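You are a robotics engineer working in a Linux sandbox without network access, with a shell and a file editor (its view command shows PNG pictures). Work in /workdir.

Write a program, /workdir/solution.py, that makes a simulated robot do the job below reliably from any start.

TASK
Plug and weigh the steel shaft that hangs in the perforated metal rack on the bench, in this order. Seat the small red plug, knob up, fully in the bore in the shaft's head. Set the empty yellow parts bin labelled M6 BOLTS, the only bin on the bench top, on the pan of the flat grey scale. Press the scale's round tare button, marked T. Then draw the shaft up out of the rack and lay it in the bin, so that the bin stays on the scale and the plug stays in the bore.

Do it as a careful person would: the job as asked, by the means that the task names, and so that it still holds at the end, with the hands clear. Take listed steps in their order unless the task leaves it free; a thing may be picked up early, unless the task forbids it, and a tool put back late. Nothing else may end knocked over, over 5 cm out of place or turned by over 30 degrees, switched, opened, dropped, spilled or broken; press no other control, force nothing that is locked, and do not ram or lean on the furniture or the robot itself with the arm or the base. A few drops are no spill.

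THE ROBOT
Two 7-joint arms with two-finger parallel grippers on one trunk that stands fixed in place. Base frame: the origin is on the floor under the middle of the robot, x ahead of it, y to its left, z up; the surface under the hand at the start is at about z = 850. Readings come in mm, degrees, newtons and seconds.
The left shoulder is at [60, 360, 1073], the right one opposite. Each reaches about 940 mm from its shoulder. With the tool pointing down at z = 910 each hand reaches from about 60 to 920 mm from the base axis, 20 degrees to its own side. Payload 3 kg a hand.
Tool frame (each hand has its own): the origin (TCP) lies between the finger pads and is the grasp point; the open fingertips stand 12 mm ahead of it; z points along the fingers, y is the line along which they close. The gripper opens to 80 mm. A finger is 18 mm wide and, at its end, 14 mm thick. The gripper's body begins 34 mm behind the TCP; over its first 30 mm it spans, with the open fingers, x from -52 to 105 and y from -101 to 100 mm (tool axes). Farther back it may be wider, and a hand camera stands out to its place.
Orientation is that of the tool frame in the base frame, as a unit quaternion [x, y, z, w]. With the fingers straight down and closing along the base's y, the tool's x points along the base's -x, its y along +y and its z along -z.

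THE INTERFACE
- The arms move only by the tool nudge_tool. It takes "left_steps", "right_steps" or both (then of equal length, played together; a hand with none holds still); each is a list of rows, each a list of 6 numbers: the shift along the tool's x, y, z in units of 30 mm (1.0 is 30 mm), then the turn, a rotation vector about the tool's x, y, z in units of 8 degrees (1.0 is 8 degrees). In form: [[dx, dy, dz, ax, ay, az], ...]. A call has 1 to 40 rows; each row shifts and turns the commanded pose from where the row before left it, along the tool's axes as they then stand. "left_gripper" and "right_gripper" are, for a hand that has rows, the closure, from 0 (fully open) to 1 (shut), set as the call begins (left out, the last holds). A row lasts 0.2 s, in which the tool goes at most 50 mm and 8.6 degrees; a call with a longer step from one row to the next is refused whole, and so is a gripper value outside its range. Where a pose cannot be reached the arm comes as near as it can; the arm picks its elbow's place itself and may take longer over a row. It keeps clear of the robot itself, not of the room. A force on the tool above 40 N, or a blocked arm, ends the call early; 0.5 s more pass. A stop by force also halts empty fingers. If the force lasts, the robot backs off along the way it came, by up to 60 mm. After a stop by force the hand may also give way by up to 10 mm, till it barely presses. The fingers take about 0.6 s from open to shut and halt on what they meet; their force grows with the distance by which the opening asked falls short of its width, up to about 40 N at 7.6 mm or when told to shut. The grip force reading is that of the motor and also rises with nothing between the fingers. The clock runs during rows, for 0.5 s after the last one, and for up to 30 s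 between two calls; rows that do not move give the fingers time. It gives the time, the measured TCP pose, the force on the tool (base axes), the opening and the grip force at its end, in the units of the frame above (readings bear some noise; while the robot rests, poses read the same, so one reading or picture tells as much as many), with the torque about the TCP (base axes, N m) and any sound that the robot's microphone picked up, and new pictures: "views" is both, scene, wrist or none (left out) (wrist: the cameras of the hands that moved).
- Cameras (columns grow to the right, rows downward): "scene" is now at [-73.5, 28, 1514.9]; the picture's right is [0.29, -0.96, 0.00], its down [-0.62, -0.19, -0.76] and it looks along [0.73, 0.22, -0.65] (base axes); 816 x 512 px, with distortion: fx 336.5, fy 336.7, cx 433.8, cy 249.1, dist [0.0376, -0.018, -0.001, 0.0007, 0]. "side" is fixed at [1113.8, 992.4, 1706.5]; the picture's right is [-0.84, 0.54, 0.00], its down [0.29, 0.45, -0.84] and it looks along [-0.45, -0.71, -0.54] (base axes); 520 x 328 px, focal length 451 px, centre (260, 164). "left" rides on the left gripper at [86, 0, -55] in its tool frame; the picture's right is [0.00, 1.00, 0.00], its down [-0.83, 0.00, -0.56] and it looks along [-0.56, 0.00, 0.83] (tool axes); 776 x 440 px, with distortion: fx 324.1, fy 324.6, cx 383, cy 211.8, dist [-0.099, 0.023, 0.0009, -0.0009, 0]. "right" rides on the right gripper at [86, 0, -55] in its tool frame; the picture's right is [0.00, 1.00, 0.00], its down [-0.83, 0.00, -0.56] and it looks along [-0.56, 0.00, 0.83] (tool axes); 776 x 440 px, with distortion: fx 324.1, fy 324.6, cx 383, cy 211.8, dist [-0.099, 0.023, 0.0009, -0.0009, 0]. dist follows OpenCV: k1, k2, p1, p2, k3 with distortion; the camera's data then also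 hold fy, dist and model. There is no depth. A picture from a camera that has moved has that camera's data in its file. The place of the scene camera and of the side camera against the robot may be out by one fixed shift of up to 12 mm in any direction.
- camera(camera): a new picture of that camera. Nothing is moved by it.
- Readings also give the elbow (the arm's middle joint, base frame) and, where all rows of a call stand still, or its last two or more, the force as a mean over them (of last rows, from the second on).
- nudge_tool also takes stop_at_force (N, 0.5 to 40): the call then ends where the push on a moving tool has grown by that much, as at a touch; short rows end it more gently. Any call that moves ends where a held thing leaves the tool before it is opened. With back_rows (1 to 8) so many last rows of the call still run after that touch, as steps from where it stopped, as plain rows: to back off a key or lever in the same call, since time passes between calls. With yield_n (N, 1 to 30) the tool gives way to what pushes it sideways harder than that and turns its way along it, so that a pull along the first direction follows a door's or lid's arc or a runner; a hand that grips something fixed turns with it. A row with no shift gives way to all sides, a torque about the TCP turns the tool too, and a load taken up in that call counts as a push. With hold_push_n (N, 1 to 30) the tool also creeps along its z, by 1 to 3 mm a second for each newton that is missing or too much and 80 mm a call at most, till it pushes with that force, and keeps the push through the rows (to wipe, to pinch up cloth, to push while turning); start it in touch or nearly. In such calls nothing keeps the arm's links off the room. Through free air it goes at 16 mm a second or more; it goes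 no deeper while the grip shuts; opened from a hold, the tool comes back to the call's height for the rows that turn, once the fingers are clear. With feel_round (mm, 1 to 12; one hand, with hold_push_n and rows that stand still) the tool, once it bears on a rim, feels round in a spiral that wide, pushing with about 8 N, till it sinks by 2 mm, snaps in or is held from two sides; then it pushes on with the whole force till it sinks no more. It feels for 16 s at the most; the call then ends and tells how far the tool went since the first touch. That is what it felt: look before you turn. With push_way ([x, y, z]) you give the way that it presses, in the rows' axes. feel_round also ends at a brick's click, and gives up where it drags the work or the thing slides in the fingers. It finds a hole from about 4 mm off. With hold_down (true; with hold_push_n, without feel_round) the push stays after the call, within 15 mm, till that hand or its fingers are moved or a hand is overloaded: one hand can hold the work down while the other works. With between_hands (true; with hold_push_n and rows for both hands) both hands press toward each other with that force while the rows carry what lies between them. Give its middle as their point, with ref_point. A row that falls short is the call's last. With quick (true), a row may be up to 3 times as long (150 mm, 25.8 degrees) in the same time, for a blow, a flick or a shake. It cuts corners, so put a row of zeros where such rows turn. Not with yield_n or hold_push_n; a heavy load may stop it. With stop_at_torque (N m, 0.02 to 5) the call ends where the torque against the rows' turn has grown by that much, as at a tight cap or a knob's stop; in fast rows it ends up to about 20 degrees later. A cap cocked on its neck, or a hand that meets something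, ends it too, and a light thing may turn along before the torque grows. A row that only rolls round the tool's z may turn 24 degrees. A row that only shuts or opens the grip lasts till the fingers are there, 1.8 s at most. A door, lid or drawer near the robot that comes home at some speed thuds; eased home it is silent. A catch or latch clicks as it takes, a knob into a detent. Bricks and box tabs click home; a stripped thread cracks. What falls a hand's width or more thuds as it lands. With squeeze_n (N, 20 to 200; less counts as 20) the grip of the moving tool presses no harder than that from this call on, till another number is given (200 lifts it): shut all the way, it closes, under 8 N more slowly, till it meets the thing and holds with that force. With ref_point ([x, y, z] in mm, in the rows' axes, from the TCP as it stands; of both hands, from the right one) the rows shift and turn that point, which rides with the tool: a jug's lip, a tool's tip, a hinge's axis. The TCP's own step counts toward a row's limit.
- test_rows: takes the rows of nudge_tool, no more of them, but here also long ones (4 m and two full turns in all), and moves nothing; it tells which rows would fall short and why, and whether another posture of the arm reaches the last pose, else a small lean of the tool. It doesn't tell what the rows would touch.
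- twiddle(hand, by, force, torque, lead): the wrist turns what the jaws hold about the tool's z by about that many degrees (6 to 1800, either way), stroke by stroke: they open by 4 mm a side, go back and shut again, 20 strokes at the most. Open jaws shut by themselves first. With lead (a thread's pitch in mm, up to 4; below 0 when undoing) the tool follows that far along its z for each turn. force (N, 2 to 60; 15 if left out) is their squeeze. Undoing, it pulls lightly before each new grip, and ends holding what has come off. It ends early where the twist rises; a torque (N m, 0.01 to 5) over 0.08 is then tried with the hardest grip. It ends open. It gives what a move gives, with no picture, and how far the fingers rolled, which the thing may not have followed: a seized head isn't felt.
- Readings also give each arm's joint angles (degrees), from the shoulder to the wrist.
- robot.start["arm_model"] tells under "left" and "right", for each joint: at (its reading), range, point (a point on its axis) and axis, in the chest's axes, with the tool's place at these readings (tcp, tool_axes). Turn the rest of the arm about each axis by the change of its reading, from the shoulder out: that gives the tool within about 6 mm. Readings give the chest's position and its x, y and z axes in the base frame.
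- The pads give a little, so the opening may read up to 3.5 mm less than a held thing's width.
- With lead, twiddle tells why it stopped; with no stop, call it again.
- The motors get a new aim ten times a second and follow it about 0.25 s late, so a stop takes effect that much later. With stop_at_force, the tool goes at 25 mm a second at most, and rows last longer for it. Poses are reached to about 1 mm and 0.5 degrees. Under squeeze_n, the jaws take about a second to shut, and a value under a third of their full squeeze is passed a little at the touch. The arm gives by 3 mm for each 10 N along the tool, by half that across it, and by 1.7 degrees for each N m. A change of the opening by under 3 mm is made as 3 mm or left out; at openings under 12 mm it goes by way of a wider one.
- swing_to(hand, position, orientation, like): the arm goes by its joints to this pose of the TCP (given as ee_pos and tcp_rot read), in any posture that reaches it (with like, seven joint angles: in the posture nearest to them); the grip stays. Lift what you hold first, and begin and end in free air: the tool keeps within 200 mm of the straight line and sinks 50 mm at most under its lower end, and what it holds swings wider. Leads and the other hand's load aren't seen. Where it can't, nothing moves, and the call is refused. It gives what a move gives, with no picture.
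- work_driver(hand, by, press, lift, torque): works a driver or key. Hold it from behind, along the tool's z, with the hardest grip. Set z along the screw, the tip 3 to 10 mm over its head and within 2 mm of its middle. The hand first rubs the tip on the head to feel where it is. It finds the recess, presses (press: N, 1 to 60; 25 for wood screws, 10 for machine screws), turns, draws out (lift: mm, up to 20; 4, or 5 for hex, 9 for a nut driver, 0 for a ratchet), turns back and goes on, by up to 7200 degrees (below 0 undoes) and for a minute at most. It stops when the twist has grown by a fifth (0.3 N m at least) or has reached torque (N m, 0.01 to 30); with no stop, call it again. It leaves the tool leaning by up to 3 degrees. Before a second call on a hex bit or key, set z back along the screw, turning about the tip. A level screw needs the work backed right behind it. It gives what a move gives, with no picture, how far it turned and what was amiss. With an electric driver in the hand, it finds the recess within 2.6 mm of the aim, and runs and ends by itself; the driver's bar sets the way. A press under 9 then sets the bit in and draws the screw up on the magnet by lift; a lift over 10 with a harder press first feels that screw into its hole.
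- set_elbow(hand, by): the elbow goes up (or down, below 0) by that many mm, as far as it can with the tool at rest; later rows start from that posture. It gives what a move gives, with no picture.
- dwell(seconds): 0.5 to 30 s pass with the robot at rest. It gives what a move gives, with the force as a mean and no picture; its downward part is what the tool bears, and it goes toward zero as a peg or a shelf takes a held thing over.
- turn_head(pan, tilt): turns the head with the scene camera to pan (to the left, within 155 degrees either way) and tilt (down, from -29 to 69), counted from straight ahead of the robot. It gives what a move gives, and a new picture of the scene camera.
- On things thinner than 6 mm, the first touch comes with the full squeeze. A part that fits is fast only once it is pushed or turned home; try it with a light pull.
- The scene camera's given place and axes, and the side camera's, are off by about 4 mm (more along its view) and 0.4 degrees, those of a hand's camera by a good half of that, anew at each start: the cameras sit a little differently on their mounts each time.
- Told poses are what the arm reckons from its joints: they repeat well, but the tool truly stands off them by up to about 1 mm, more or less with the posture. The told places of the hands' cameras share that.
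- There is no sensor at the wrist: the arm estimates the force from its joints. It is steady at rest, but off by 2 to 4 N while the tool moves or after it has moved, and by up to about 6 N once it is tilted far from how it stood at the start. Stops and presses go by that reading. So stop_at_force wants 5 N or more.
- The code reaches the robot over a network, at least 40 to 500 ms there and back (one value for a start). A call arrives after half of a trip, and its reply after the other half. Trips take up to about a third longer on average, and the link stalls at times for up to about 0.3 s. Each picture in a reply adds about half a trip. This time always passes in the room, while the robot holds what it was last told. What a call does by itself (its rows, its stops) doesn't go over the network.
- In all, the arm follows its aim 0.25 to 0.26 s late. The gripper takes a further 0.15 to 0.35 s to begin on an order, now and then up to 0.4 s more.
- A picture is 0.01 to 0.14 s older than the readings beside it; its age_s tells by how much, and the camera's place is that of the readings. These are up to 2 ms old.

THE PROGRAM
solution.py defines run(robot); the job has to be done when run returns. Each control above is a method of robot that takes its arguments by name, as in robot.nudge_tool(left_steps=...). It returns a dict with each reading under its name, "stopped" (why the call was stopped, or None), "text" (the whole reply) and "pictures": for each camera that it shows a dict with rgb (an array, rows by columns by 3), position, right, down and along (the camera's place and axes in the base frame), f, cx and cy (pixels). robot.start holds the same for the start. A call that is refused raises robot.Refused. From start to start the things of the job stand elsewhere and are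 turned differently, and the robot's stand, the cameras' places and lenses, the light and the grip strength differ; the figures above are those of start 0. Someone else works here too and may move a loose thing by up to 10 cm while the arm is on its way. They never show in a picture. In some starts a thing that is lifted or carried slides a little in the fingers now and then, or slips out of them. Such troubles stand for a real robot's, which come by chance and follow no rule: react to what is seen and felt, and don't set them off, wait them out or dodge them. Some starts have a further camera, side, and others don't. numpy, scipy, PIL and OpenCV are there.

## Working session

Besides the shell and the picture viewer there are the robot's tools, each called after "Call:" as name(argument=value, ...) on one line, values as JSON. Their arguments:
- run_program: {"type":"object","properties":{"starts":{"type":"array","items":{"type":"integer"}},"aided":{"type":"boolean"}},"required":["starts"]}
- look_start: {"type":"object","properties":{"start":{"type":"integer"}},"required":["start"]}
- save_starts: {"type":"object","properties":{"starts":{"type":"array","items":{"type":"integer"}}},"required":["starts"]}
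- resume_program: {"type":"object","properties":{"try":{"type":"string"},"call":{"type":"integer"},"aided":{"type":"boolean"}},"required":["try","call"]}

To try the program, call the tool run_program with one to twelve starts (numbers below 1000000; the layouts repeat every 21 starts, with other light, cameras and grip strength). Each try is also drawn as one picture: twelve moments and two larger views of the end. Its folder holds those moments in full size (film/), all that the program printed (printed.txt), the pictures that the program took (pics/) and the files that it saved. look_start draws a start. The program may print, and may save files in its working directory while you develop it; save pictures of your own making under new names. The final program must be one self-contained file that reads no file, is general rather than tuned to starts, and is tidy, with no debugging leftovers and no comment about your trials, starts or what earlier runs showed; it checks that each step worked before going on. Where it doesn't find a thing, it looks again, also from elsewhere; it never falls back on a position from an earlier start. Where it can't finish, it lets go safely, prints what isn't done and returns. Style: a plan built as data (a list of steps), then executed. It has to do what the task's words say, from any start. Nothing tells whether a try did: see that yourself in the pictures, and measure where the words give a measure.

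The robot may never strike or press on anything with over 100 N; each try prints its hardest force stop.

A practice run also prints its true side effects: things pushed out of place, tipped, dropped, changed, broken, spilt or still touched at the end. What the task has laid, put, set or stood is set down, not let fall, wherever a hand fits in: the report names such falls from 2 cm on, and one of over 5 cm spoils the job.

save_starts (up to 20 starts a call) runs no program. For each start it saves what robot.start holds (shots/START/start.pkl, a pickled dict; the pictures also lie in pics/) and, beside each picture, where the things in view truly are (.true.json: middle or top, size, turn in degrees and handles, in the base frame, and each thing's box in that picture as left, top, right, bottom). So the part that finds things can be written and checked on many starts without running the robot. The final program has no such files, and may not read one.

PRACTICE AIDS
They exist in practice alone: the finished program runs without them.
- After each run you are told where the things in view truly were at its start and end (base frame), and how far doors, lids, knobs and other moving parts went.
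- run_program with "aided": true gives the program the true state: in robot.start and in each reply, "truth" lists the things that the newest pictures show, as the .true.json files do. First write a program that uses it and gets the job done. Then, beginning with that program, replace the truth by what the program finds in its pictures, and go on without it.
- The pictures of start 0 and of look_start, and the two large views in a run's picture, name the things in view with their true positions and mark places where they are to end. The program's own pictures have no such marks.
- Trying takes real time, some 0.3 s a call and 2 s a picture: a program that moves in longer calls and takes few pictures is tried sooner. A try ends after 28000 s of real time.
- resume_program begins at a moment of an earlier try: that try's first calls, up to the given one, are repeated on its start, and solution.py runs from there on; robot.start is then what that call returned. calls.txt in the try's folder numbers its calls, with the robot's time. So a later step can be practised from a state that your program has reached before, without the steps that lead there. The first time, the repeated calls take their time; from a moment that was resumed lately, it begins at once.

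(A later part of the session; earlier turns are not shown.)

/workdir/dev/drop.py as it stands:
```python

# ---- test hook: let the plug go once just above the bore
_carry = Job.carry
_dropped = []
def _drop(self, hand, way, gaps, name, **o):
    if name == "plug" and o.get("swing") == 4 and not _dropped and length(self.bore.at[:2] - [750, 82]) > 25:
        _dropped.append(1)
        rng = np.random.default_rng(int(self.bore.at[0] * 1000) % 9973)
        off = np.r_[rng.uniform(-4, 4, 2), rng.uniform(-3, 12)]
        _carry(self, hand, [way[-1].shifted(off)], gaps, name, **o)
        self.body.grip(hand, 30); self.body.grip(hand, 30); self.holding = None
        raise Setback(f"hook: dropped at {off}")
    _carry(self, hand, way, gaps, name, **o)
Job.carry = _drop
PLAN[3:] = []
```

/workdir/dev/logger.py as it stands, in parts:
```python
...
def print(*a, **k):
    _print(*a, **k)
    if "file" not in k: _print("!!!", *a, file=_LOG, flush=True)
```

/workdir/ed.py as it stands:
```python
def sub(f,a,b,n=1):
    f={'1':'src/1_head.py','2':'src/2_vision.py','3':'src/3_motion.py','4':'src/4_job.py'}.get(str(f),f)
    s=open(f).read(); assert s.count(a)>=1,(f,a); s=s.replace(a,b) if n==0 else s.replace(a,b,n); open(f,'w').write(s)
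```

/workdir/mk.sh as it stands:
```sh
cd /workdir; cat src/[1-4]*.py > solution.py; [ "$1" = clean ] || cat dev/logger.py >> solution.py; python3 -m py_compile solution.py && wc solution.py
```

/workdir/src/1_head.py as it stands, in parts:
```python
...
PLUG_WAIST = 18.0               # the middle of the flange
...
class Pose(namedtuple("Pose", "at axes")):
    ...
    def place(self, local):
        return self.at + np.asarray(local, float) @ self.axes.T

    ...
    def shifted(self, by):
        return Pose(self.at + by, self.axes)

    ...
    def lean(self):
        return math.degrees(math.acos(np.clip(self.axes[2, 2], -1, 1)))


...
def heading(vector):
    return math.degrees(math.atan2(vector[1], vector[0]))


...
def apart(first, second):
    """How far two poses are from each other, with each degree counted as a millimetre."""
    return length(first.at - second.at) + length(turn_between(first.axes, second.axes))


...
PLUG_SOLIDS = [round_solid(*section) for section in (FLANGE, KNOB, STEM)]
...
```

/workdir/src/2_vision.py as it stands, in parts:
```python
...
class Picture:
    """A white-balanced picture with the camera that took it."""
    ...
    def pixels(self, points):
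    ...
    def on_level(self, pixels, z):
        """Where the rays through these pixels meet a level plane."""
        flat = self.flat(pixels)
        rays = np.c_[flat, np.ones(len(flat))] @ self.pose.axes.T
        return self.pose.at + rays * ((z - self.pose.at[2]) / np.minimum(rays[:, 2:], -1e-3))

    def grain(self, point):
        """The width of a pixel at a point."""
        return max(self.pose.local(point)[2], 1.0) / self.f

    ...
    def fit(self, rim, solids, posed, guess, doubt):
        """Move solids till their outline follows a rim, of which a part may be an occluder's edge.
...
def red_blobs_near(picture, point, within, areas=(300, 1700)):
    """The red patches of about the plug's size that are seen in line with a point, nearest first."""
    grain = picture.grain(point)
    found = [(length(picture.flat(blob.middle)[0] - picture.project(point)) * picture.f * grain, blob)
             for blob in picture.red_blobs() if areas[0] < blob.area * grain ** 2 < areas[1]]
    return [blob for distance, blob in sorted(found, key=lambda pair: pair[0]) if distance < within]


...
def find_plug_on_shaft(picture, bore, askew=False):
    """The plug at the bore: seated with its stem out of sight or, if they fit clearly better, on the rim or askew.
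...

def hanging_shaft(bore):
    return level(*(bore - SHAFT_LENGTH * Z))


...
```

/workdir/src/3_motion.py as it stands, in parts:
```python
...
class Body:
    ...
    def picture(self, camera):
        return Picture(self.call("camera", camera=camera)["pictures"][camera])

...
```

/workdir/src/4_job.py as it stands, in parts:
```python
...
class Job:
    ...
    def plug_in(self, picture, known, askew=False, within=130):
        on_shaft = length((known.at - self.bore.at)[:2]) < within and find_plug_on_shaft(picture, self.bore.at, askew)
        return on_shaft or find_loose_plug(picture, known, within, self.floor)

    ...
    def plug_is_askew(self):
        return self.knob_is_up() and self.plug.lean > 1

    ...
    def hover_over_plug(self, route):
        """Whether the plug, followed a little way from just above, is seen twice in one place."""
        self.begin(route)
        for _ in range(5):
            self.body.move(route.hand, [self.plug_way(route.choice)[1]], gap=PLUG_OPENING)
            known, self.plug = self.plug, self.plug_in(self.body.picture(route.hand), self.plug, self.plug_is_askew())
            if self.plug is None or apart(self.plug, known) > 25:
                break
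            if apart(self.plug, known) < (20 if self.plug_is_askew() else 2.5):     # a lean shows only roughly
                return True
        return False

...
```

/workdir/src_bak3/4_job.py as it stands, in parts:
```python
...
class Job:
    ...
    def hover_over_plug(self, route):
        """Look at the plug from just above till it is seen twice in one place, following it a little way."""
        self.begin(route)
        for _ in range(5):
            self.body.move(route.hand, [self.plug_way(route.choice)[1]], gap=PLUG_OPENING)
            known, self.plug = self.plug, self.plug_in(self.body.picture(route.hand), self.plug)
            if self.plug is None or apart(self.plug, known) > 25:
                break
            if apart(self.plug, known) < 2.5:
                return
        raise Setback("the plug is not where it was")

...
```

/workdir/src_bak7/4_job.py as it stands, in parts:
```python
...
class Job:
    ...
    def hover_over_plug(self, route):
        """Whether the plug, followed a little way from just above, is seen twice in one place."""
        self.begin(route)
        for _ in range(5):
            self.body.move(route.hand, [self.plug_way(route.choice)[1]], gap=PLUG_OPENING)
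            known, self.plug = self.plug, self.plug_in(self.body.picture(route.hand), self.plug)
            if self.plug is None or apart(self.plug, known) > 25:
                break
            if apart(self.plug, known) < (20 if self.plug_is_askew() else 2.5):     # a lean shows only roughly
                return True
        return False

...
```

```bash
cd /workdir && sh mk.sh && cat dev/drop.py >> solution.py && python3 -m py_compile solution.py && cat sm.sh lg.sh
```

```text
 1714 10477 86567 solution.py
# sm.sh prefix : one summary per run
for d in runs/$1*; do echo "== $d $(grep -c . $d/log.txt) lines; $(grep -E '^ *[0-9]+ t=' $d/log.txt | tail -1 | cut -c1-10)"; grep -E '!!!|REFUSED|test row|-> None \(|thud|left the tool|STOP.*(40|block)' $d/log.txt | grep -v -E 'choose\(|!!! Done' | sed -E 's/\|J[^|]*\|//; s/F\[[^]]*\]//; s/ +/ /g' | cut -c1-200 | head -${2:-12}; done
# lg.sh run [from] [to]: log without swings
sed -E "$([ -z "$J" ] && echo "s/ \|J[^|]*\|//;")"'s/_run_code>//; s/STOP stopped in row [0-9]+ \((left|right) hand\): /STOP /; s/the force on the tool changed by as much as was asked.*( heard: click)?/touch\1/; s/ camera \{.camera.: / /' runs/$1/log.txt | grep -v -E 'travel>swing .* dJ[0-9]$|swing>swing .* dJ[0-9]$' | awk -v a=${2:-0} -v b=${3:-9999} '/^ *[0-9]+ t=/{n=$1} n>=a&&n<=b' | cut -c1-170
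```

Call:
run_program(starts=[3031,7,28,49,4,8,20,3])

```text
start 3031: the program ran to its end; ended at 177 s after 112 calls; force stops 0; side effects: none; picture: runs/057_start3031/film.png
truly, at the start (base frame, mm): red bore plug middle [768.0, -379.0, 867.0], turned 122.0 degrees; shaft bore at A4 top [900.0, 182.0, 999.0], turned -90.0 degrees; yellow parts bin middle [716.0, 215.0, 893.0], turned -19.0 degrees; kitchen scale pan top [723.0, -30.0, 868.0], turned -90.0 degrees; kitchen scale tare button middle [619.0, -85.0, 869.0], slid to -0.0 (shut 0.0, open 2.0); steel shaft middle [900.0, 182.0, 948.0], turned -16.0 degrees
truly, at the end (base frame, mm): red bore plug middle [900.0, 182.0, 1039.0], turned 167.0 degrees; shaft bore at A4 top [900.0, 182.0, 999.0], turned -90.0 degrees; yellow parts bin middle [716.0, 215.0, 893.0], turned -19.0 degrees; kitchen scale pan top [723.0, -30.0, 868.0], turned -90.0 degrees; kitchen scale tare button middle [619.0, -85.0, 869.0], slid to -0.0 (shut 0.0, open 2.0); steel shaft middle [900.0, 182.0, 948.0], turned -16.0 degrees; clamp wedge bolt middle [1070.0, 540.0, 1138.0], slid to 0.0 (shut 0.0, open 72.0); kitchen scale middle [705.0, -30.0, 859.0], turned -90.0 degrees
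truly, parts that move: kitchen scale tare button slides from 0 (shut) to 2 (open) mm: -0 at the start, -0 to -0 on the way, -0 at the end; clamp wedge bolt slides from 0 (shut) to 72 (open) mm: 0 at the start, 0 to 0 on the way, 0 at the end; right bench drawer slides from 0 (shut) to 340 (open) mm: 0 at the start, 0 to 0 on the way, 0 at the end
seat the plug in the shaft's bore: hook: dropped at [-2.5 -1.5  5.7]
seat the plug in the shaft's bore: the plug is not where it was
Done.

start 7: the program ran to its end; ended at 531 s after 453 calls; force stops 0; side effects: none; picture: runs/057_start7/film.png
truly, at the start (base frame, mm): red bore plug middle [768.0, -379.0, 867.0], turned 122.0 degrees; shaft bore at A4 top [900.0, 182.0, 999.0], turned -90.0 degrees; yellow parts bin middle [716.0, 215.0, 893.0], turned -19.0 degrees; kitchen scale pan top [723.0, -30.0, 868.0], turned -90.0 degrees; kitchen scale tare button middle [619.0, -85.0, 869.0], slid to -0.0 (shut 0.0, open 2.0); steel shaft middle [900.0, 182.0, 948.0], turned -16.0 degrees; kitchen scale middle [705.0, -30.0, 859.0], turned -90.0 degrees
truly, at the end (base frame, mm): red bore plug middle [899.0, 187.0, 1050.0], turned 172.0 degrees; shaft bore at A4 top [900.0, 182.0, 999.0], turned -90.0 degrees; yellow parts bin middle [716.0, 215.0, 893.0], turned -19.0 degrees; kitchen scale pan top [723.0, -30.0, 868.0], turned -90.0 degrees; kitchen scale tare button middle [619.0, -85.0, 869.0], slid to -0.0 (shut 0.0, open 2.0); steel shaft middle [900.0, 182.0, 948.0], turned -16.0 degrees
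truly, parts that move: kitchen scale tare button slides from 0 (shut) to 2 (open) mm: -0 at the start, -0 to -0 on the way, -0 at the end; clamp wedge bolt slides from 0 (shut) to 72 (open) mm: 0 at the start, 0 to 0 on the way, 0 at the end; right bench drawer slides from 0 (shut) to 340 (open) mm: 0 at the start, 0 to 0 on the way, 0 at the end
seat the plug in the shaft's bore: hook: dropped at [2.7 1.8 2.8]
seat the plug in the shaft's bore: the plug is not where it was
seat the plug in the shaft's bore: the plug is not where it was
seat the plug in the shaft's bore: the plug is not where it was
seat the plug in the shaft's bore: the plug is not where it was
seat the plug in the shaft's bore: the plug is not where it was
seat the plug in the shaft's bore: the plug is not where it was
seat the plug in the shaft's bore: the plug is not where it was
seat the plug in the shaft's bore: the plug is not where it was
seat the plug in the shaft's bore: the plug is not where it was
seat the plug in the shaft's bore: the plug is not where it was
seat the plug in the shaft's bore: the plug is not where it was
seat the plug in the shaft's bore: the plug is not where it was
seat the plug in the shaft's bore: the plug is not where it was
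seat the plug in the shaft's bore: the plug is not where it was
seat the plug in the shaft's bore: the plug is not where it was
seat the plug in the shaft's bore: the plug is not where it was
seat the plug in the shaft's bore: the plug is not where it was
seat the plug in the shaft's bore: the plug is not where it was
Not done: seat the plug in the shaft's bore

start 28: the program ran to its end; ended at 155 s after 82 calls; force stops 0; side effects: none; picture: runs/057_start28/film.png
truly, at the start (base frame, mm): red bore plug middle [768.0, -379.0, 867.0], turned 122.0 degrees; shaft bore at A4 top [900.0, 182.0, 999.0], turned -90.0 degrees; yellow parts bin middle [716.0, 215.0, 893.0], turned -19.0 degrees; kitchen scale pan top [723.0, -30.0, 868.0], turned -90.0 degrees; kitchen scale tare button middle [619.0, -85.0, 869.0], slid to -0.0 (shut 0.0, open 2.0); steel shaft middle [900.0, 182.0, 948.0], turned -16.0 degrees
truly, at the end (base frame, mm): red bore plug middle [900.0, 182.0, 1039.0], turned 120.0 degrees; shaft bore at A4 top [900.0, 182.0, 999.0], turned -90.0 degrees; yellow parts bin middle [716.0, 215.0, 893.0], turned -19.0 degrees; kitchen scale pan top [723.0, -30.0, 868.0], turned -90.0 degrees; kitchen scale tare button middle [619.0, -85.0, 869.0], slid to -0.0 (shut 0.0, open 2.0); steel shaft middle [900.0, 182.0, 948.0], turned -16.0 degrees; clamp wedge bolt middle [1070.0, 540.0, 1138.0], slid to 0.0 (shut 0.0, open 72.0); kitchen scale middle [705.0, -30.0, 859.0], turned -90.0 degrees
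truly, parts that move: kitchen scale tare button slides from 0 (shut) to 2 (open) mm: -0 at the start, -0 to -0 on the way, -0 at the end; clamp wedge bolt slides from 0 (shut) to 72 (open) mm: 0 at the start, 0 to 0 on the way, 0 at the end; right bench drawer slides from 0 (shut) to 340 (open) mm: 0 at the start, 0 to 0 on the way, 0 at the end
seat the plug in the shaft's bore: hook: dropped at [-3.2 -0.4 11.7]
Done.

start 49: the program ran to its end; ended at 151 s after 85 calls; force stops 0; side effects: none; picture: runs/057_start49/film.png
truly, at the start (base frame, mm): red bore plug middle [768.0, -379.0, 867.0], turned 122.0 degrees; shaft bore at A4 top [900.0, 182.0, 999.0], turned -90.0 degrees; yellow parts bin middle [716.0, 215.0, 893.0], turned -19.0 degrees; kitchen scale pan top [723.0, -30.0, 868.0], turned -90.0 degrees; kitchen scale tare button middle [619.0, -85.0, 869.0], slid to -0.0 (shut 0.0, open 2.0); steel shaft middle [900.0, 182.0, 948.0], turned -16.0 degrees
truly, at the end (base frame, mm): red bore plug middle [900.0, 181.0, 1039.0], turned 135.0 degrees; shaft bore at A4 top [900.0, 182.0, 999.0], turned -90.0 degrees; yellow parts bin middle [716.0, 215.0, 893.0], turned -19.0 degrees; kitchen scale pan top [723.0, -30.0, 868.0], turned -90.0 degrees; kitchen scale tare button middle [619.0, -85.0, 869.0], slid to -0.0 (shut 0.0, open 2.0); steel shaft middle [900.0, 182.0, 948.0], turned -16.0 degrees; clamp wedge bolt middle [1070.0, 540.0, 1138.0], slid to 0.0 (shut 0.0, open 72.0); kitchen scale middle [705.0, -30.0, 859.0], turned -90.0 degrees
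truly, parts that move: kitchen scale tare button slides from 0 (shut) to 2 (open) mm: -0 at the start, -0 to -0 on the way, -0 at the end; clamp wedge bolt slides from 0 (shut) to 72 (open) mm: 0 at the start, 0 to 0 on the way, 0 at the end; right bench drawer slides from 0 (shut) to 340 (open) mm: 0 at the start, 0 to 0 on the way, 0 at the end
seat the plug in the shaft's bore: hook: dropped at [2.8 1.5 1.5]
Done.

start 4: the program ran to its end; ended at 170 s after 88 calls; force stops 0; side effects: none; picture: runs/057_start4/film.png
truly, at the start (base frame, mm): red bore plug middle [766.0, -382.0, 867.0], turned -24.0 degrees; shaft bore at A4 top [900.0, 182.0, 999.0], turned -90.0 degrees; yellow parts bin middle [663.0, 310.0, 893.0], turned 5.0 degrees; kitchen scale pan top [723.0, -30.0, 868.0], turned -90.0 degrees; kitchen scale tare button middle [619.0, -85.0, 869.0], slid to -0.0 (shut 0.0, open 2.0); steel shaft middle [900.0, 182.0, 948.0], turned -16.0 degrees
truly, at the end (base frame, mm): red bore plug middle [900.0, 182.0, 1039.0], turned -22.0 degrees; shaft bore at A4 top [900.0, 182.0, 999.0], turned -89.0 degrees; yellow parts bin middle [663.0, 310.0, 893.0], turned 5.0 degrees; kitchen scale pan top [723.0, -30.0, 868.0], turned -90.0 degrees; kitchen scale tare button middle [619.0, -85.0, 869.0], slid to -0.0 (shut 0.0, open 2.0); steel shaft middle [900.0, 182.0, 948.0], turned -15.0 degrees; kitchen scale middle [705.0, -30.0, 859.0], turned -90.0 degrees
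truly, parts that move: kitchen scale tare button slides from 0 (shut) to 2 (open) mm: -0 at the start, -0 to -0 on the way, -0 at the end; clamp wedge bolt slides from 0 (shut) to 72 (open) mm: 0 at the start, 0 to 0 on the way, 0 at the end; right bench drawer slides from 0 (shut) to 340 (open) mm: 0 at the start, 0 to 0 on the way, 0 at the end
seat the plug in the shaft's bore: hook: dropped at [ 1.3 -3.2 -2.8]
Done.

start 8: the program ran to its end; ended at 113 s after 69 calls; force stops 0; side effects: none; picture: runs/057_start8/film.png
truly, at the start (base frame, mm): red bore plug middle [506.0, -214.0, 867.0], turned -104.0 degrees; shaft bore at A4 top [800.0, 282.0, 999.0], turned -90.0 degrees; yellow parts bin middle [609.0, 309.0, 893.0], turned -152.0 degrees; kitchen scale pan top [623.0, 70.0, 868.0], turned -90.0 degrees; kitchen scale tare button middle [519.0, 15.0, 869.0], slid to -0.0 (shut 0.0, open 2.0); steel shaft middle [800.0, 282.0, 948.0], turned -16.0 degrees; kitchen scale middle [605.0, 70.0, 859.0], turned -90.0 degrees
truly, at the end (base frame, mm): red bore plug middle [800.0, 282.0, 1039.0], turned -158.0 degrees; shaft bore at A4 top [800.0, 282.0, 999.0], turned -90.0 degrees; yellow parts bin middle [609.0, 309.0, 893.0], turned -152.0 degrees; kitchen scale pan top [623.0, 70.0, 868.0], turned -90.0 degrees; kitchen scale tare button middle [519.0, 15.0, 869.0], slid to -0.0 (shut 0.0, open 2.0); steel shaft middle [800.0, 282.0, 948.0], turned -16.0 degrees; kitchen scale middle [605.0, 70.0, 859.0], turned -90.0 degrees
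truly, parts that move: kitchen scale tare button slides from 0 (shut) to 2 (open) mm: -0 at the start, -0 to -0 on the way, -0 at the end; clamp wedge bolt slides from 0 (shut) to 72 (open) mm: 0 at the start, 0 to 0 on the way, 0 at the end; right bench drawer slides from 0 (shut) to 340 (open) mm: 0 at the start, 0 to 0 on the way, 0 at the end
seat the plug in the shaft's bore: hook: dropped at [-0.3  0.1 10. ]
Done.

start 20: the program ran to its end; ended at 113 s after 67 calls; force stops 0; side effects: none; picture: runs/057_start20/film.png
truly, at the start (base frame, mm): red bore plug middle [565.0, -291.0, 867.0], turned 41.0 degrees; shaft bore at A4 top [800.0, 82.0, 999.0], turned -90.0 degrees; yellow parts bin middle [605.0, 248.0, 893.0], turned 79.0 degrees; kitchen scale pan top [623.0, -130.0, 868.0], turned -90.0 degrees; kitchen scale tare button middle [519.0, -185.0, 869.0], slid to -0.0 (shut 0.0, open 2.0); steel shaft middle [800.0, 82.0, 948.0], turned -16.0 degrees; kitchen scale middle [605.0, -130.0, 859.0], turned -90.0 degrees
truly, at the end (base frame, mm): red bore plug middle [800.0, 82.0, 1039.0], turned -17.0 degrees; shaft bore at A4 top [800.0, 82.0, 999.0], turned -89.0 degrees; yellow parts bin middle [605.0, 248.0, 893.0], turned 79.0 degrees; kitchen scale pan top [623.0, -130.0, 868.0], turned -90.0 degrees; kitchen scale tare button middle [519.0, -185.0, 869.0], slid to -0.0 (shut 0.0, open 2.0); steel shaft middle [800.0, 82.0, 948.0], turned -15.0 degrees; kitchen scale middle [605.0, -130.0, 859.0], turned -90.0 degrees
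truly, parts that move: kitchen scale tare button slides from 0 (shut) to 2 (open) mm: -0 at the start, -0 to -0 on the way, -0 at the end; clamp wedge bolt slides from 0 (shut) to 72 (open) mm: 0 at the start, 0 to 0 on the way, 0 at the end; right bench drawer slides from 0 (shut) to 340 (open) mm: 0 at the start, 0 to 0 on the way, 0 at the end
seat the plug in the shaft's bore: hook: dropped at [ 2.  -0.3 -2.1]
Done.

start 3: the program ran to its end; ended at 133 s after 65 calls; force stops 0; side effects: none; picture: runs/057_start3/film.png
truly, at the start (base frame, mm): red bore plug middle [509.0, -323.0, 867.0], turned -33.0 degrees; shaft bore at A4 top [700.0, 282.0, 999.0], turned -90.0 degrees; yellow parts bin middle [522.0, 392.0, 893.0], turned 25.0 degrees; kitchen scale pan top [523.0, 70.0, 868.0], turned -90.0 degrees; kitchen scale tare button middle [419.0, 15.0, 869.0], slid to -0.0 (shut 0.0, open 2.0); steel shaft middle [700.0, 282.0, 948.0], turned -16.0 degrees
truly, at the end (base frame, mm): red bore plug middle [700.0, 282.0, 1039.0], turned -82.0 degrees; shaft bore at A4 top [700.0, 282.0, 999.0], turned -90.0 degrees; yellow parts bin middle [522.0, 392.0, 893.0], turned 25.0 degrees; kitchen scale pan top [523.0, 70.0, 868.0], turned -90.0 degrees; kitchen scale tare button middle [419.0, 15.0, 869.0], slid to -0.0 (shut 0.0, open 2.0); steel shaft middle [700.0, 282.0, 948.0], turned -16.0 degrees; kitchen scale middle [505.0, 70.0, 859.0], turned -90.0 degrees
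truly, parts that move: kitchen scale tare button slides from 0 (shut) to 2 (open) mm: -0 at the start, -0 to -0 on the way, -0 at the end; clamp wedge bolt slides from 0 (shut) to 72 (open) mm: 0 at the start, 0 to 0 on the way, 0 at the end; right bench drawer slides from 0 (shut) to 340 (open) mm: 0 at the start, 0 to 0 on the way, 0 at the end
seat the plug in the shaft's bore: hook: dropped at [-0.2 -2.5 -0. ]
Done.
```

```bash
cd /workdir && sh lg.sh 057_start7 48 130 | grep -v -e "test ok" -e "sight_bore" -e "find_bore"; echo; sh lg.sh 057_start3031 48 130 | grep -v -e "test ok" -e "sight_bore" -e "find_bore"
```

```text
 48 t=80 seat_plug>insert_plug>picture 'left'}
        share 0.63/0.4
      find_held_plug -> [ 901.9  180.  1081.9] yaw 13.2 lean 0.9 (0.2s)
 49 t=82 _drop>carry>move l [ 903.1  188.6 1088.6] F[0.  1.  0.8] g11.0
 50 t=84 insert_plug>_drop>grip l [ 903.1  188.5 1088.8] F[-0.1  1.   0.9] g29.9
 51 t=86 insert_plug>_drop>grip l [ 903.1  188.5 1088.8] F[0.  1.  0.9] g29.9
!!! seat the plug in the shaft's bore: hook: dropped at [2.7 1.8 2.8]
 54 t=92 views>overview>head_picture turn_head {'pan': 10.2, 'tilt': 44.9}
 57 t=96 close_up>inspect>picture 'left'}
        share 0.92/0.64
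      find_plug_on_shaft -> [ 901.5  176.8 1036.5] yaw -2.5 lean 37.5 (0.3s)
      choose(224) -> ('left', 19, 'hold=-180/135@[ 0.   0.  35.8] pick=38 goal=bore put=-12 lean=0 steep=1 slant=0') (0.6s)
 65 t=106 approach_plug>hover_over_plug>move l [ 898.   198.4 1099.5] F[0.4 3.3 0.4] g49.9
 66 t=106 approach_plug>hover_over_plug>picture 'left'}
        share 0.77/0.64
      find_plug_on_shaft -> [ 894.2  177.5 1036.6] yaw 7.0 lean 38.8 (0.4s)
 67 t=108 seat_plug>approach_plug>rise l [ 897.3  198.2 1165.4] F[ 0.9  1.7 -0.3] g49.9
      choose(212) -> ('left', 17, 'hold=-180/120@[ 0.   0.  34.8] pick=13 goal=bore put=-12 lean=0 steep=1 slant=0') (0.3s)
 75 t=117 approach_plug>hover_over_plug>move l [ 908.1  195.3 1099. ] F[0.3 1.8 0. ] g49.9
 76 t=117 approach_plug>hover_over_plug>picture 'left'}
        share 0.82/0.64
      find_plug_on_shaft -> [ 900.8  174.6 1036.4] yaw -1.7 lean 37.1 (0.3s)
 77 t=119 seat_plug>approach_plug>rise l [ 907.   195.3 1164.5] F[ 0.6  2.6 -0.3] g49.9
!!! seat the plug in the shaft's bore: the plug is not where it was
 79 t=121 close_up>inspect>picture 'left'}
        share 0.93/0.64
      find_plug_on_shaft -> [ 900.8  175.9 1036.4] yaw -2.2 lean 36.6 (0.3s)
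      choose(224) -> ('left', 18, 'hold=-180/135@[ 0.   0.  35.8] pick=38 goal=bore put=-12 lean=0 steep=1 slant=0') (0.4s)
 87 t=130 approach_plug>hover_over_plug>move l [ 897.9  196.9 1100.2] F[-0.6  1.5  0.8] g49.9
 88 t=130 approach_plug>hover_over_plug>picture 'left'}
        share 0.78/0.64
      find_plug_on_shaft -> [ 894.1  178.3 1036.5] yaw 6.8 lean 38.1 (0.4s)
 89 t=132 seat_plug>approach_plug>rise l [ 897.8  196.8 1165.5] F[-0.6  2.3  0.2] g49.9
      choose(220) -> ('left', 15, 'hold=-180/120@[ 0.   0.  34.8] pick=-12 goal=bore put=-12 lean=0 steep=1 slant=0') (0.6s)
 97 t=140 approach_plug>hover_over_plug>move l [ 908.   194.5 1098.1] F[0.2 1.5 0.4] g49.9
 98 t=140 approach_plug>hover_over_plug>picture 'left'}
        share 0.76/0.64
      find_plug_on_shaft -> [ 900.4  173.3 1036.4] yaw -3.5 lean 36.8 (0.3s)
 99 t=142 seat_plug>approach_plug>rise l [ 907.4  193.3 1164. ] F[ 0.6  1.5 -0.7] g49.9
!!! seat the plug in the shaft's bore: the plug is not where it was
101 t=144 close_up>inspect>picture 'left'}
        share 0.93/0.64
      find_plug_on_shaft -> [ 901.   176.7 1036.4] yaw -2.4 lean 36.9 (0.3s)
      choose(224) -> ('left', 18, 'hold=-180/135@[ 0.   0.  35.8] pick=38 goal=bore put=-12 lean=0 steep=1 slant=0') (0.7s)
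109 t=153 approach_plug>hover_over_plug>move l [ 896.5  198.2 1099.5] F[ 0.2  1.4 -0.1] g49.9
110 t=153 approach_plug>hover_over_plug>picture 'left'}
        share 0.80/0.64
      find_plug_on_shaft -> [ 894.   178.  1036.4] yaw 6.3 lean 36.8 (0.4s)
111 t=155 seat_plug>approach_plug>rise l [ 896.3  198.3 1165.8] F[0.2 1.9 0.8] g49.9
      choose(224) -> ('left', 11, 'hold=-180/120@[ 0.   0.  34.8] pick=13 goal=bore put=-12 lean=0 steep=1 slant=0') (0.6s)
119 t=164 approach_plug>hover_over_plug>move l [ 907.3  195.4 1098. ] F[-0.2  1.5 -0.1] g49.9
120 t=164 approach_plug>hover_over_plug>picture 'left'}
        share 0.82/0.64
      find_plug_on_shaft -> [ 900.5  174.3 1036.4] yaw -1.7 lean 36.7 (0.3s)
121 t=166 seat_plug>approach_plug>rise l [ 907.2  195.1 1163.8] F[-0.7  2.6  0.7] g49.9
!!! seat the plug in the shaft's bore: the plug is not where it was
123 t=168 close_up>inspect>picture 'left'}
        share 0.92/0.64
      find_plug_on_shaft -> [ 901.3  177.  1036.4] yaw -2.8 lean 37.1 (0.3s)
      choose(224) -> ('left', 18, 'hold=-180/135@[ 0.   0.  35.8] pick=38 goal=bore put=-12 lean=0 steep=1 slant=0') (0.7s)

 48 t=91 _drop>carry>move l [ 899.   181.4 1087.4] F[ 0.8 -0.6 -2.1] g10.5
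 49 t=92 seat_plug>insert_plug>rise l [ 899.2  181.6 1117.5] F[-0.1  0.4 -1.3] g10.5
 50 t=92 seat_plug>insert_plug>picture 'left'}
        share 0.66/0.4
      find_held_plug -> [ 898.4  183.6 1082.1] yaw 13.3 lean 0.8 (0.1s)
 51 t=94 _drop>carry>move l [ 894.8  182.4 1090.7] F[-0.2 -0.8 -1.4] g10.5
 52 t=96 insert_plug>_drop>grip l [ 894.8  182.4 1090.8] F[-0.3 -0.9 -1.2] g29.4
 53 t=97 insert_plug>_drop>grip l [ 894.8  182.4 1090.8] F[-0.3 -0.8 -1.1] g29.4
!!! seat the plug in the shaft's bore: hook: dropped at [-2.5 -1.5  5.7]
 56 t=103 views>overview>head_picture turn_head {'pan': -8.9, 'tilt': 37.9}
 59 t=109 close_up>inspect>picture 'left'}
        share 0.92/0.64
      find_plug_on_shaft -> [ 894.8  180.2 1036.3] yaw 5.5 lean 36.0 (0.4s)
      choose(224) -> ('left', 17, 'hold=-180/120@[ 0.   0.  34.8] pick=-12 goal=bore put=13 lean=0 steep=1 slant=0') (0.6s)
 68 t=120 approach_plug>hover_over_plug>move l [ 911.1  193.3 1097.9] F[ 0.8 -1.3 -1.2] g50.0
 69 t=120 approach_plug>hover_over_plug>picture 'left'}
        share 0.94/0.64
      find_plug_on_shaft -> [ 900.   179.1 1035.9] yaw 3.4 lean 31.1 (0.2s)
 70 t=122 approach_plug>hover_over_plug>move l [ 907.   195.5 1099.9] F[ 0.2  0.9 -0.7] g50.0
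 71 t=122 approach_plug>hover_over_plug>picture 'left'}
        share 0.59/0.64
      find_plug_on_shaft -> None (0.4s)
        share 0.64/0.58
      find_loose_plug -> [ 902.8  188.7 1038. ] yaw 0.0 (1.3s)
 72 t=125 seat_plug>approach_plug>rise l [ 907.1  194.8 1166.3] F[-0.5 -1.2  0.8] g50.0
      choose(168) -> ('left', 19, 'hold=-180/135@[ 0.   0.  35.8] pick=-11 goal=bore put=-12 lean=0 steep=1 slant=0') (0.5s)
 80 t=133 approach_plug>hover_over_plug>move l [ 903.   189.3 1108.6] F[ 1.3  0.9 -1.7] g50.0
 81 t=133 approach_plug>hover_over_plug>picture 'left'}
        share 0.75/0.64
      find_plug_on_shaft -> [ 901.9  185.9 1021.5] yaw 0.0 (0.3s)
 82 t=134 approach_plug>hover_over_plug>move l [ 902.2  185.9 1091.5] F[-0.3  0.4  0.6] g50.0
 83 t=134 approach_plug>hover_over_plug>picture 'left'}
        share 0.69/0.64
      find_plug_on_shaft -> [ 896.1  182.2 1035.4] yaw 2.5 lean 25.7 (0.4s)
 84 t=136 seat_plug>approach_plug>rise l [ 901.4  186.2 1157.9] F[ 0.2  1.4 -0.5] g50.0
!!! seat the plug in the shaft's bore: the plug is not where it was
 86 t=138 close_up>inspect>picture 'left'}
        share 0.94/0.64
      find_plug_on_shaft -> [ 895.4  181.  1036.3] yaw 5.3 lean 35.7 (0.3s)
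      choose(224) -> ('left', 16, 'hold=-180/120@[ 0.   0.  34.8] pick=-12 goal=bore put=13 lean=0 steep=1 slant=0') (0.5s)
 95 t=150 approach_plug>hover_over_plug>move l [ 912.5  193.3 1099. ] F[-0.4  0.4  0.5] g50.0
 96 t=150 approach_plug>hover_over_plug>picture 'left'}
        share 0.93/0.64
      find_plug_on_shaft -> [ 894.3  183.2 1036.3] yaw 4.0 lean 35.5 (0.4s)
 97 t=151 seat_plug>take_plug>move l [ 912.5  190.6 1088.9] F[ 0.1 -0.2  0.5] g50.0
 98 t=152 seat_plug>take_plug>move l [ 912.8  192.1 1090.5] F[ 0.5 -0.4  0.7] g50.0
 99 t=154 seat_plug>take_plug>feel l [ 913.4  191.6 1065.3] F[0.6 0.2 0. ] g50.0
100 t=157 take_plug>grasp>grip l [ 913.3  191.4 1066.5] F[0.7 0.2 2.2] g10.8
101 t=159 _drop>carry>move l [ 898.2  183.3 1084.6] F[ 0.4  1.4 -1.2] g10.8
102 t=160 seat_plug>insert_plug>rise l [ 897.7  183.3 1114.6] F[ 0.   0.3 -0.2] g10.8
103 t=160 seat_plug>insert_plug>picture 'left'}
        share 0.79/0.4
      find_held_plug -> [ 896.4  184.5 1080. ] yaw 12.9 (0.2s)
104 t=162 _drop>carry>move l [ 899.   185.  1084.3] F[ 0.   0.6 -1. ] g10.8
105 t=165 seat_plug>insert_plug>feel l [ 898.5  183.9 1072.9] F[0.9 1.4 0.9] g10.8 STOP touch
106 t=167 seat_plug>insert_plug>press_along l [ 897.   190.7 1067.1] F[ 1.3 -2.   0.1] g10.8
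107 t=170 seat_plug>insert_plug>press_along l [ 898.6  184.3 1058.5] F[-1.1 -0.2  5.7] g10.8
108 t=172 seat_plug>insert_plug>feel l [ 898.7  184.5 1057.9] F[ 0.8 -1.4  3. ] g10.8 STOP touch
109 t=174 seat_plug>release>grip l [ 898.6  184.1 1057.2] F[-0.2 -0.1 -0.5] g49.7
110 t=175 attempt>seat_plug>rise l [ 899.   184.1 1087.6] F[ 0.5  0.4 -1.2] g49.7
111 t=176 attempt>seat_plug>move l [ 898.6  182.8 1155.7] F[-0.1  0.2  1.4] g49.7
112 t=176 attempt>plug_is_seated>picture 'left'}
        share 0.98/0.64
      find_plug_on_shaft -> [ 897.2  182.7 1021.5] yaw 0.0 (0.4s)
!!! Done.
```

```bash
cd /workdir && ls runs/057_start7/pics/*.png | sed -n 12,22p; cat > /tmp/ts2.py <<'E'
import sys,re; sys.path.insert(0,'/workdir')
from tp import *
from PIL import Image
def load(p):
    d=json.load(open(p[:-4]+'.json')); d['rgb']=np.array(Image.open(p).convert('RGB')); return Picture(d)
ims=[]
bore=np.array(eval(sys.argv[1]),float)
for p in sys.argv[2:]:
    pic=load(p); s=find_plug_on_shaft(pic,bore,True)
    im=cv2.imread(p); z=5; r=int(36/pic.grain(bore))
    c=pic.pixels(bore+10*Z).round().astype(int)
    im=cv2.copyMakeBorder(im,r,r,r,r,cv2.BORDER_CONSTANT)
    k=380/(2*r)
    cr=cv2.resize(im[c[1]:c[1]+2*r,c[0]:c[0]+2*r],(380,380),interpolation=cv2.INTER_CUBIC)
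    tr=lambda px:((px-c+r+0.5)*k).astype(np.int32)
    for b in red_blobs_near(pic,bore,25):
        for q in tr(b.rim): cv2.circle(cr,tuple(q.tolist()),1,(255,255,0),-1)
    if s:
        for sol in PLUG_SOLIDS: cv2.polylines(cr,[cv2.convexHull(tr(pic.pixels(s.place(sol))))],True,(0,255,0),1)
    cv2.putText(cr,p[-12:]+(' %.0f/%.0f'%(s.lean,heading(s.axes[:,2])) if s else ''),(2,12),0,0.5,(0,255,255),1); ims.append(cr)
while len(ims)%4: ims.append(np.zeros_like(ims[0]))
cv2.imwrite('/tmp/m.png',np.vstack([np.hstack(ims[i:i+4]) for i in range(0,len(ims),4)]))
E
python3 /tmp/ts2.py "[898.5,182.5,1038]" $(ls runs/057_start7/pics/*left.png | sed -n 8,15p) $(ls runs/057_start3031/pics/*left.png | sed -n 8,19p)
```

```text
runs/057_start7/pics/046_left.png
runs/057_start7/pics/052_left.png
runs/057_start7/pics/060_left.png
runs/057_start7/pics/067_scene.png
runs/057_start7/pics/070_left.png
runs/057_start7/pics/075_left.png
runs/057_start7/pics/081_left.png
runs/057_start7/pics/087_left.png
runs/057_start7/pics/093_left.png
runs/057_start7/pics/096_left.png
runs/057_start7/pics/101_left.png
```

View /tmp/m.png

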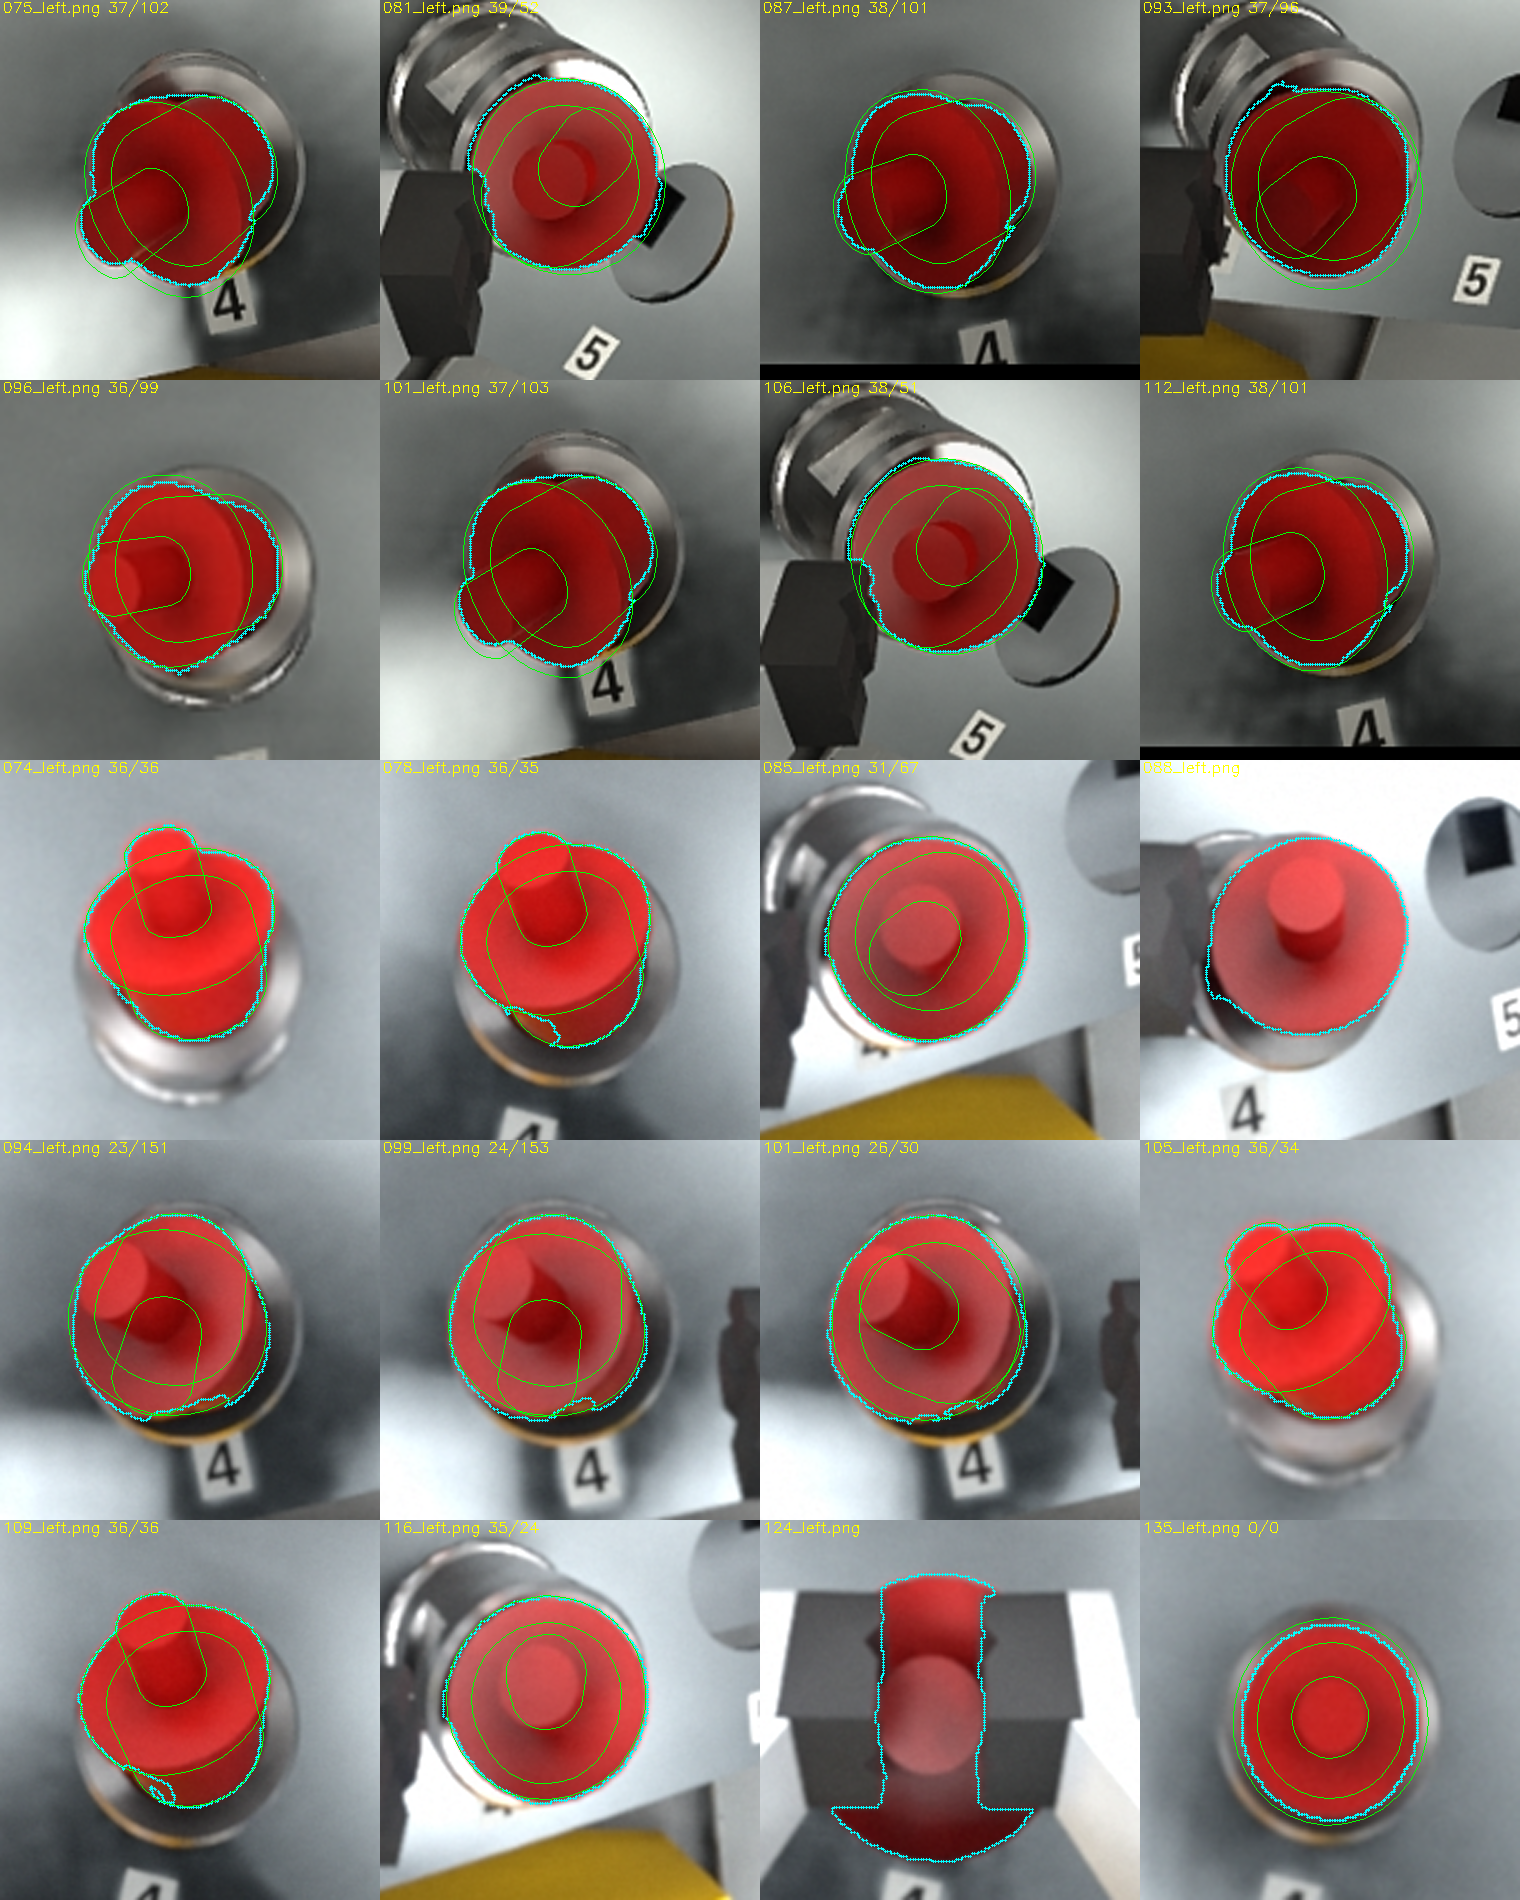

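```bash
cd /workdir && cp src_bak7/*.py src/ && cat > /tmp/e.py <<'E'
from ed import sub
sub(2,'''def hanging_shaft(bore):''','''def refit_askew_plug(picture, known):
    """The plug near where it was, with the lean that it had, since a view along it does not show a lean."""
    waist = known.place(PLUG_WAIST * Z)
    pose = best_pose([picture.fit(blob.rim, PLUG_SOLIDS, lambda *by: known.shifted(by), np.zeros(3), [5, 5, 5])
                      for blob in red_blobs_near(picture, waist, 25)], 0.5)
    return pose and known.shifted(picture.on_level(picture.pixels(pose.place(PLUG_WAIST * Z)), waist[2])[0] - waist)


def hanging_shaft(bore):''')
sub(4,'''            known, self.plug = self.plug, self.plug_in(self.body.picture(route.hand), self.plug)
''','''            finder = refit_askew_plug if self.plug_is_askew() else self.plug_in
            known, self.plug = self.plug, finder(self.body.picture(route.hand), self.plug)
''')
sub(4,'''            if apart(self.plug, known) < (20 if self.plug_is_askew() else 2.5):     # a lean shows only roughly
''','''            if apart(self.plug, known) < 2.5:
''')
E
PYTHONPATH=. python3 /tmp/e.py && awk 'length>120' src/*.py; cat > /tmp/ts3.py <<'E'
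import sys,re; sys.path.insert(0,'/workdir')
from tp import *
from PIL import Image
def load(p):
    d=json.load(open(p[:-4]+'.json')); d['rgb']=np.array(Image.open(p).convert('RGB')); return Picture(d)
_b=best_pose
def best_pose(fits,least):
    global F; F=fits; return _b(fits,least)
find_plug_on_shaft.__globals__['best_pose']=best_pose
bore=np.array([898.5,182.5,1038.])
for run,first,rest in (('057_start7','070','075 081 087 093 096 106'),('057_start3031','074','085 088 094 099 101 116'),('056_start3031','103','113 124 138 149 151 173')):
    k=find_plug_on_shaft(load(f'runs/{run}/pics/{first}_left.png'),bore); print(run,k.place(17*Z),k.lean,heading(k.axes[:,2]))
    for n in rest.split():
        s=refit_askew_plug(load(f'runs/{run}/pics/{n}_left.png'),k); print('  ',n,s and s.place(17*Z),[round(f.share,2) for f in F])
E
python3 /tmp/ts3.py
```

```text
057_start7 [ 899.6  186.9 1050. ] 37.211251633628855 99.52844677226001
   075 [ 899.9  186.1 1050. ] [0.84]
   081 [ 900.9  187.4 1050. ] [0.65]
   087 [ 900.   186.3 1050. ] [0.84]
   093 [ 900.9  186.9 1050. ] [0.84]
   096 [ 898.1  185.9 1050. ] [0.95]
   106 [ 900.8  187.2 1050. ] [0.66]
057_start3031 [ 902.9  186.  1050.1] 36.03728972095068 35.77308355953502
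   085 [ 903.   186.8 1050.1] [0.9]
   088 [ 902.8  187.4 1050.1] [0.87]
   094 [ 902.7  186.6 1050.1] [0.84]
   099 [ 902.6  186.8 1050.1] [0.89]
   101 [ 902.7  186.9 1050.1] [0.88]
   116 [ 903.   186.9 1050.1] [0.9]
056_start3031 [ 902.9  183.8 1050.6] 28.936752671747158 13.476356985929565
   113 [ 903.1  185.  1050.6] [0.92]
   124 [ 902.8  184.9 1050.6] [0.92]
   138 [ 903.4  185.2 1050.6] [0.93]
   149 [ 901.9  184.1 1050.6] [0.89]
   151 [ 902.1  183.9 1050.6] [0.89]
   173 [ 903.1  185.1 1050.6] [0.93]
```

```bash
cd /workdir && sh mk.sh && cat dev/drop.py >> solution.py && python3 -m py_compile solution.py
```

```text
 1721 10503 86890 solution.py
```

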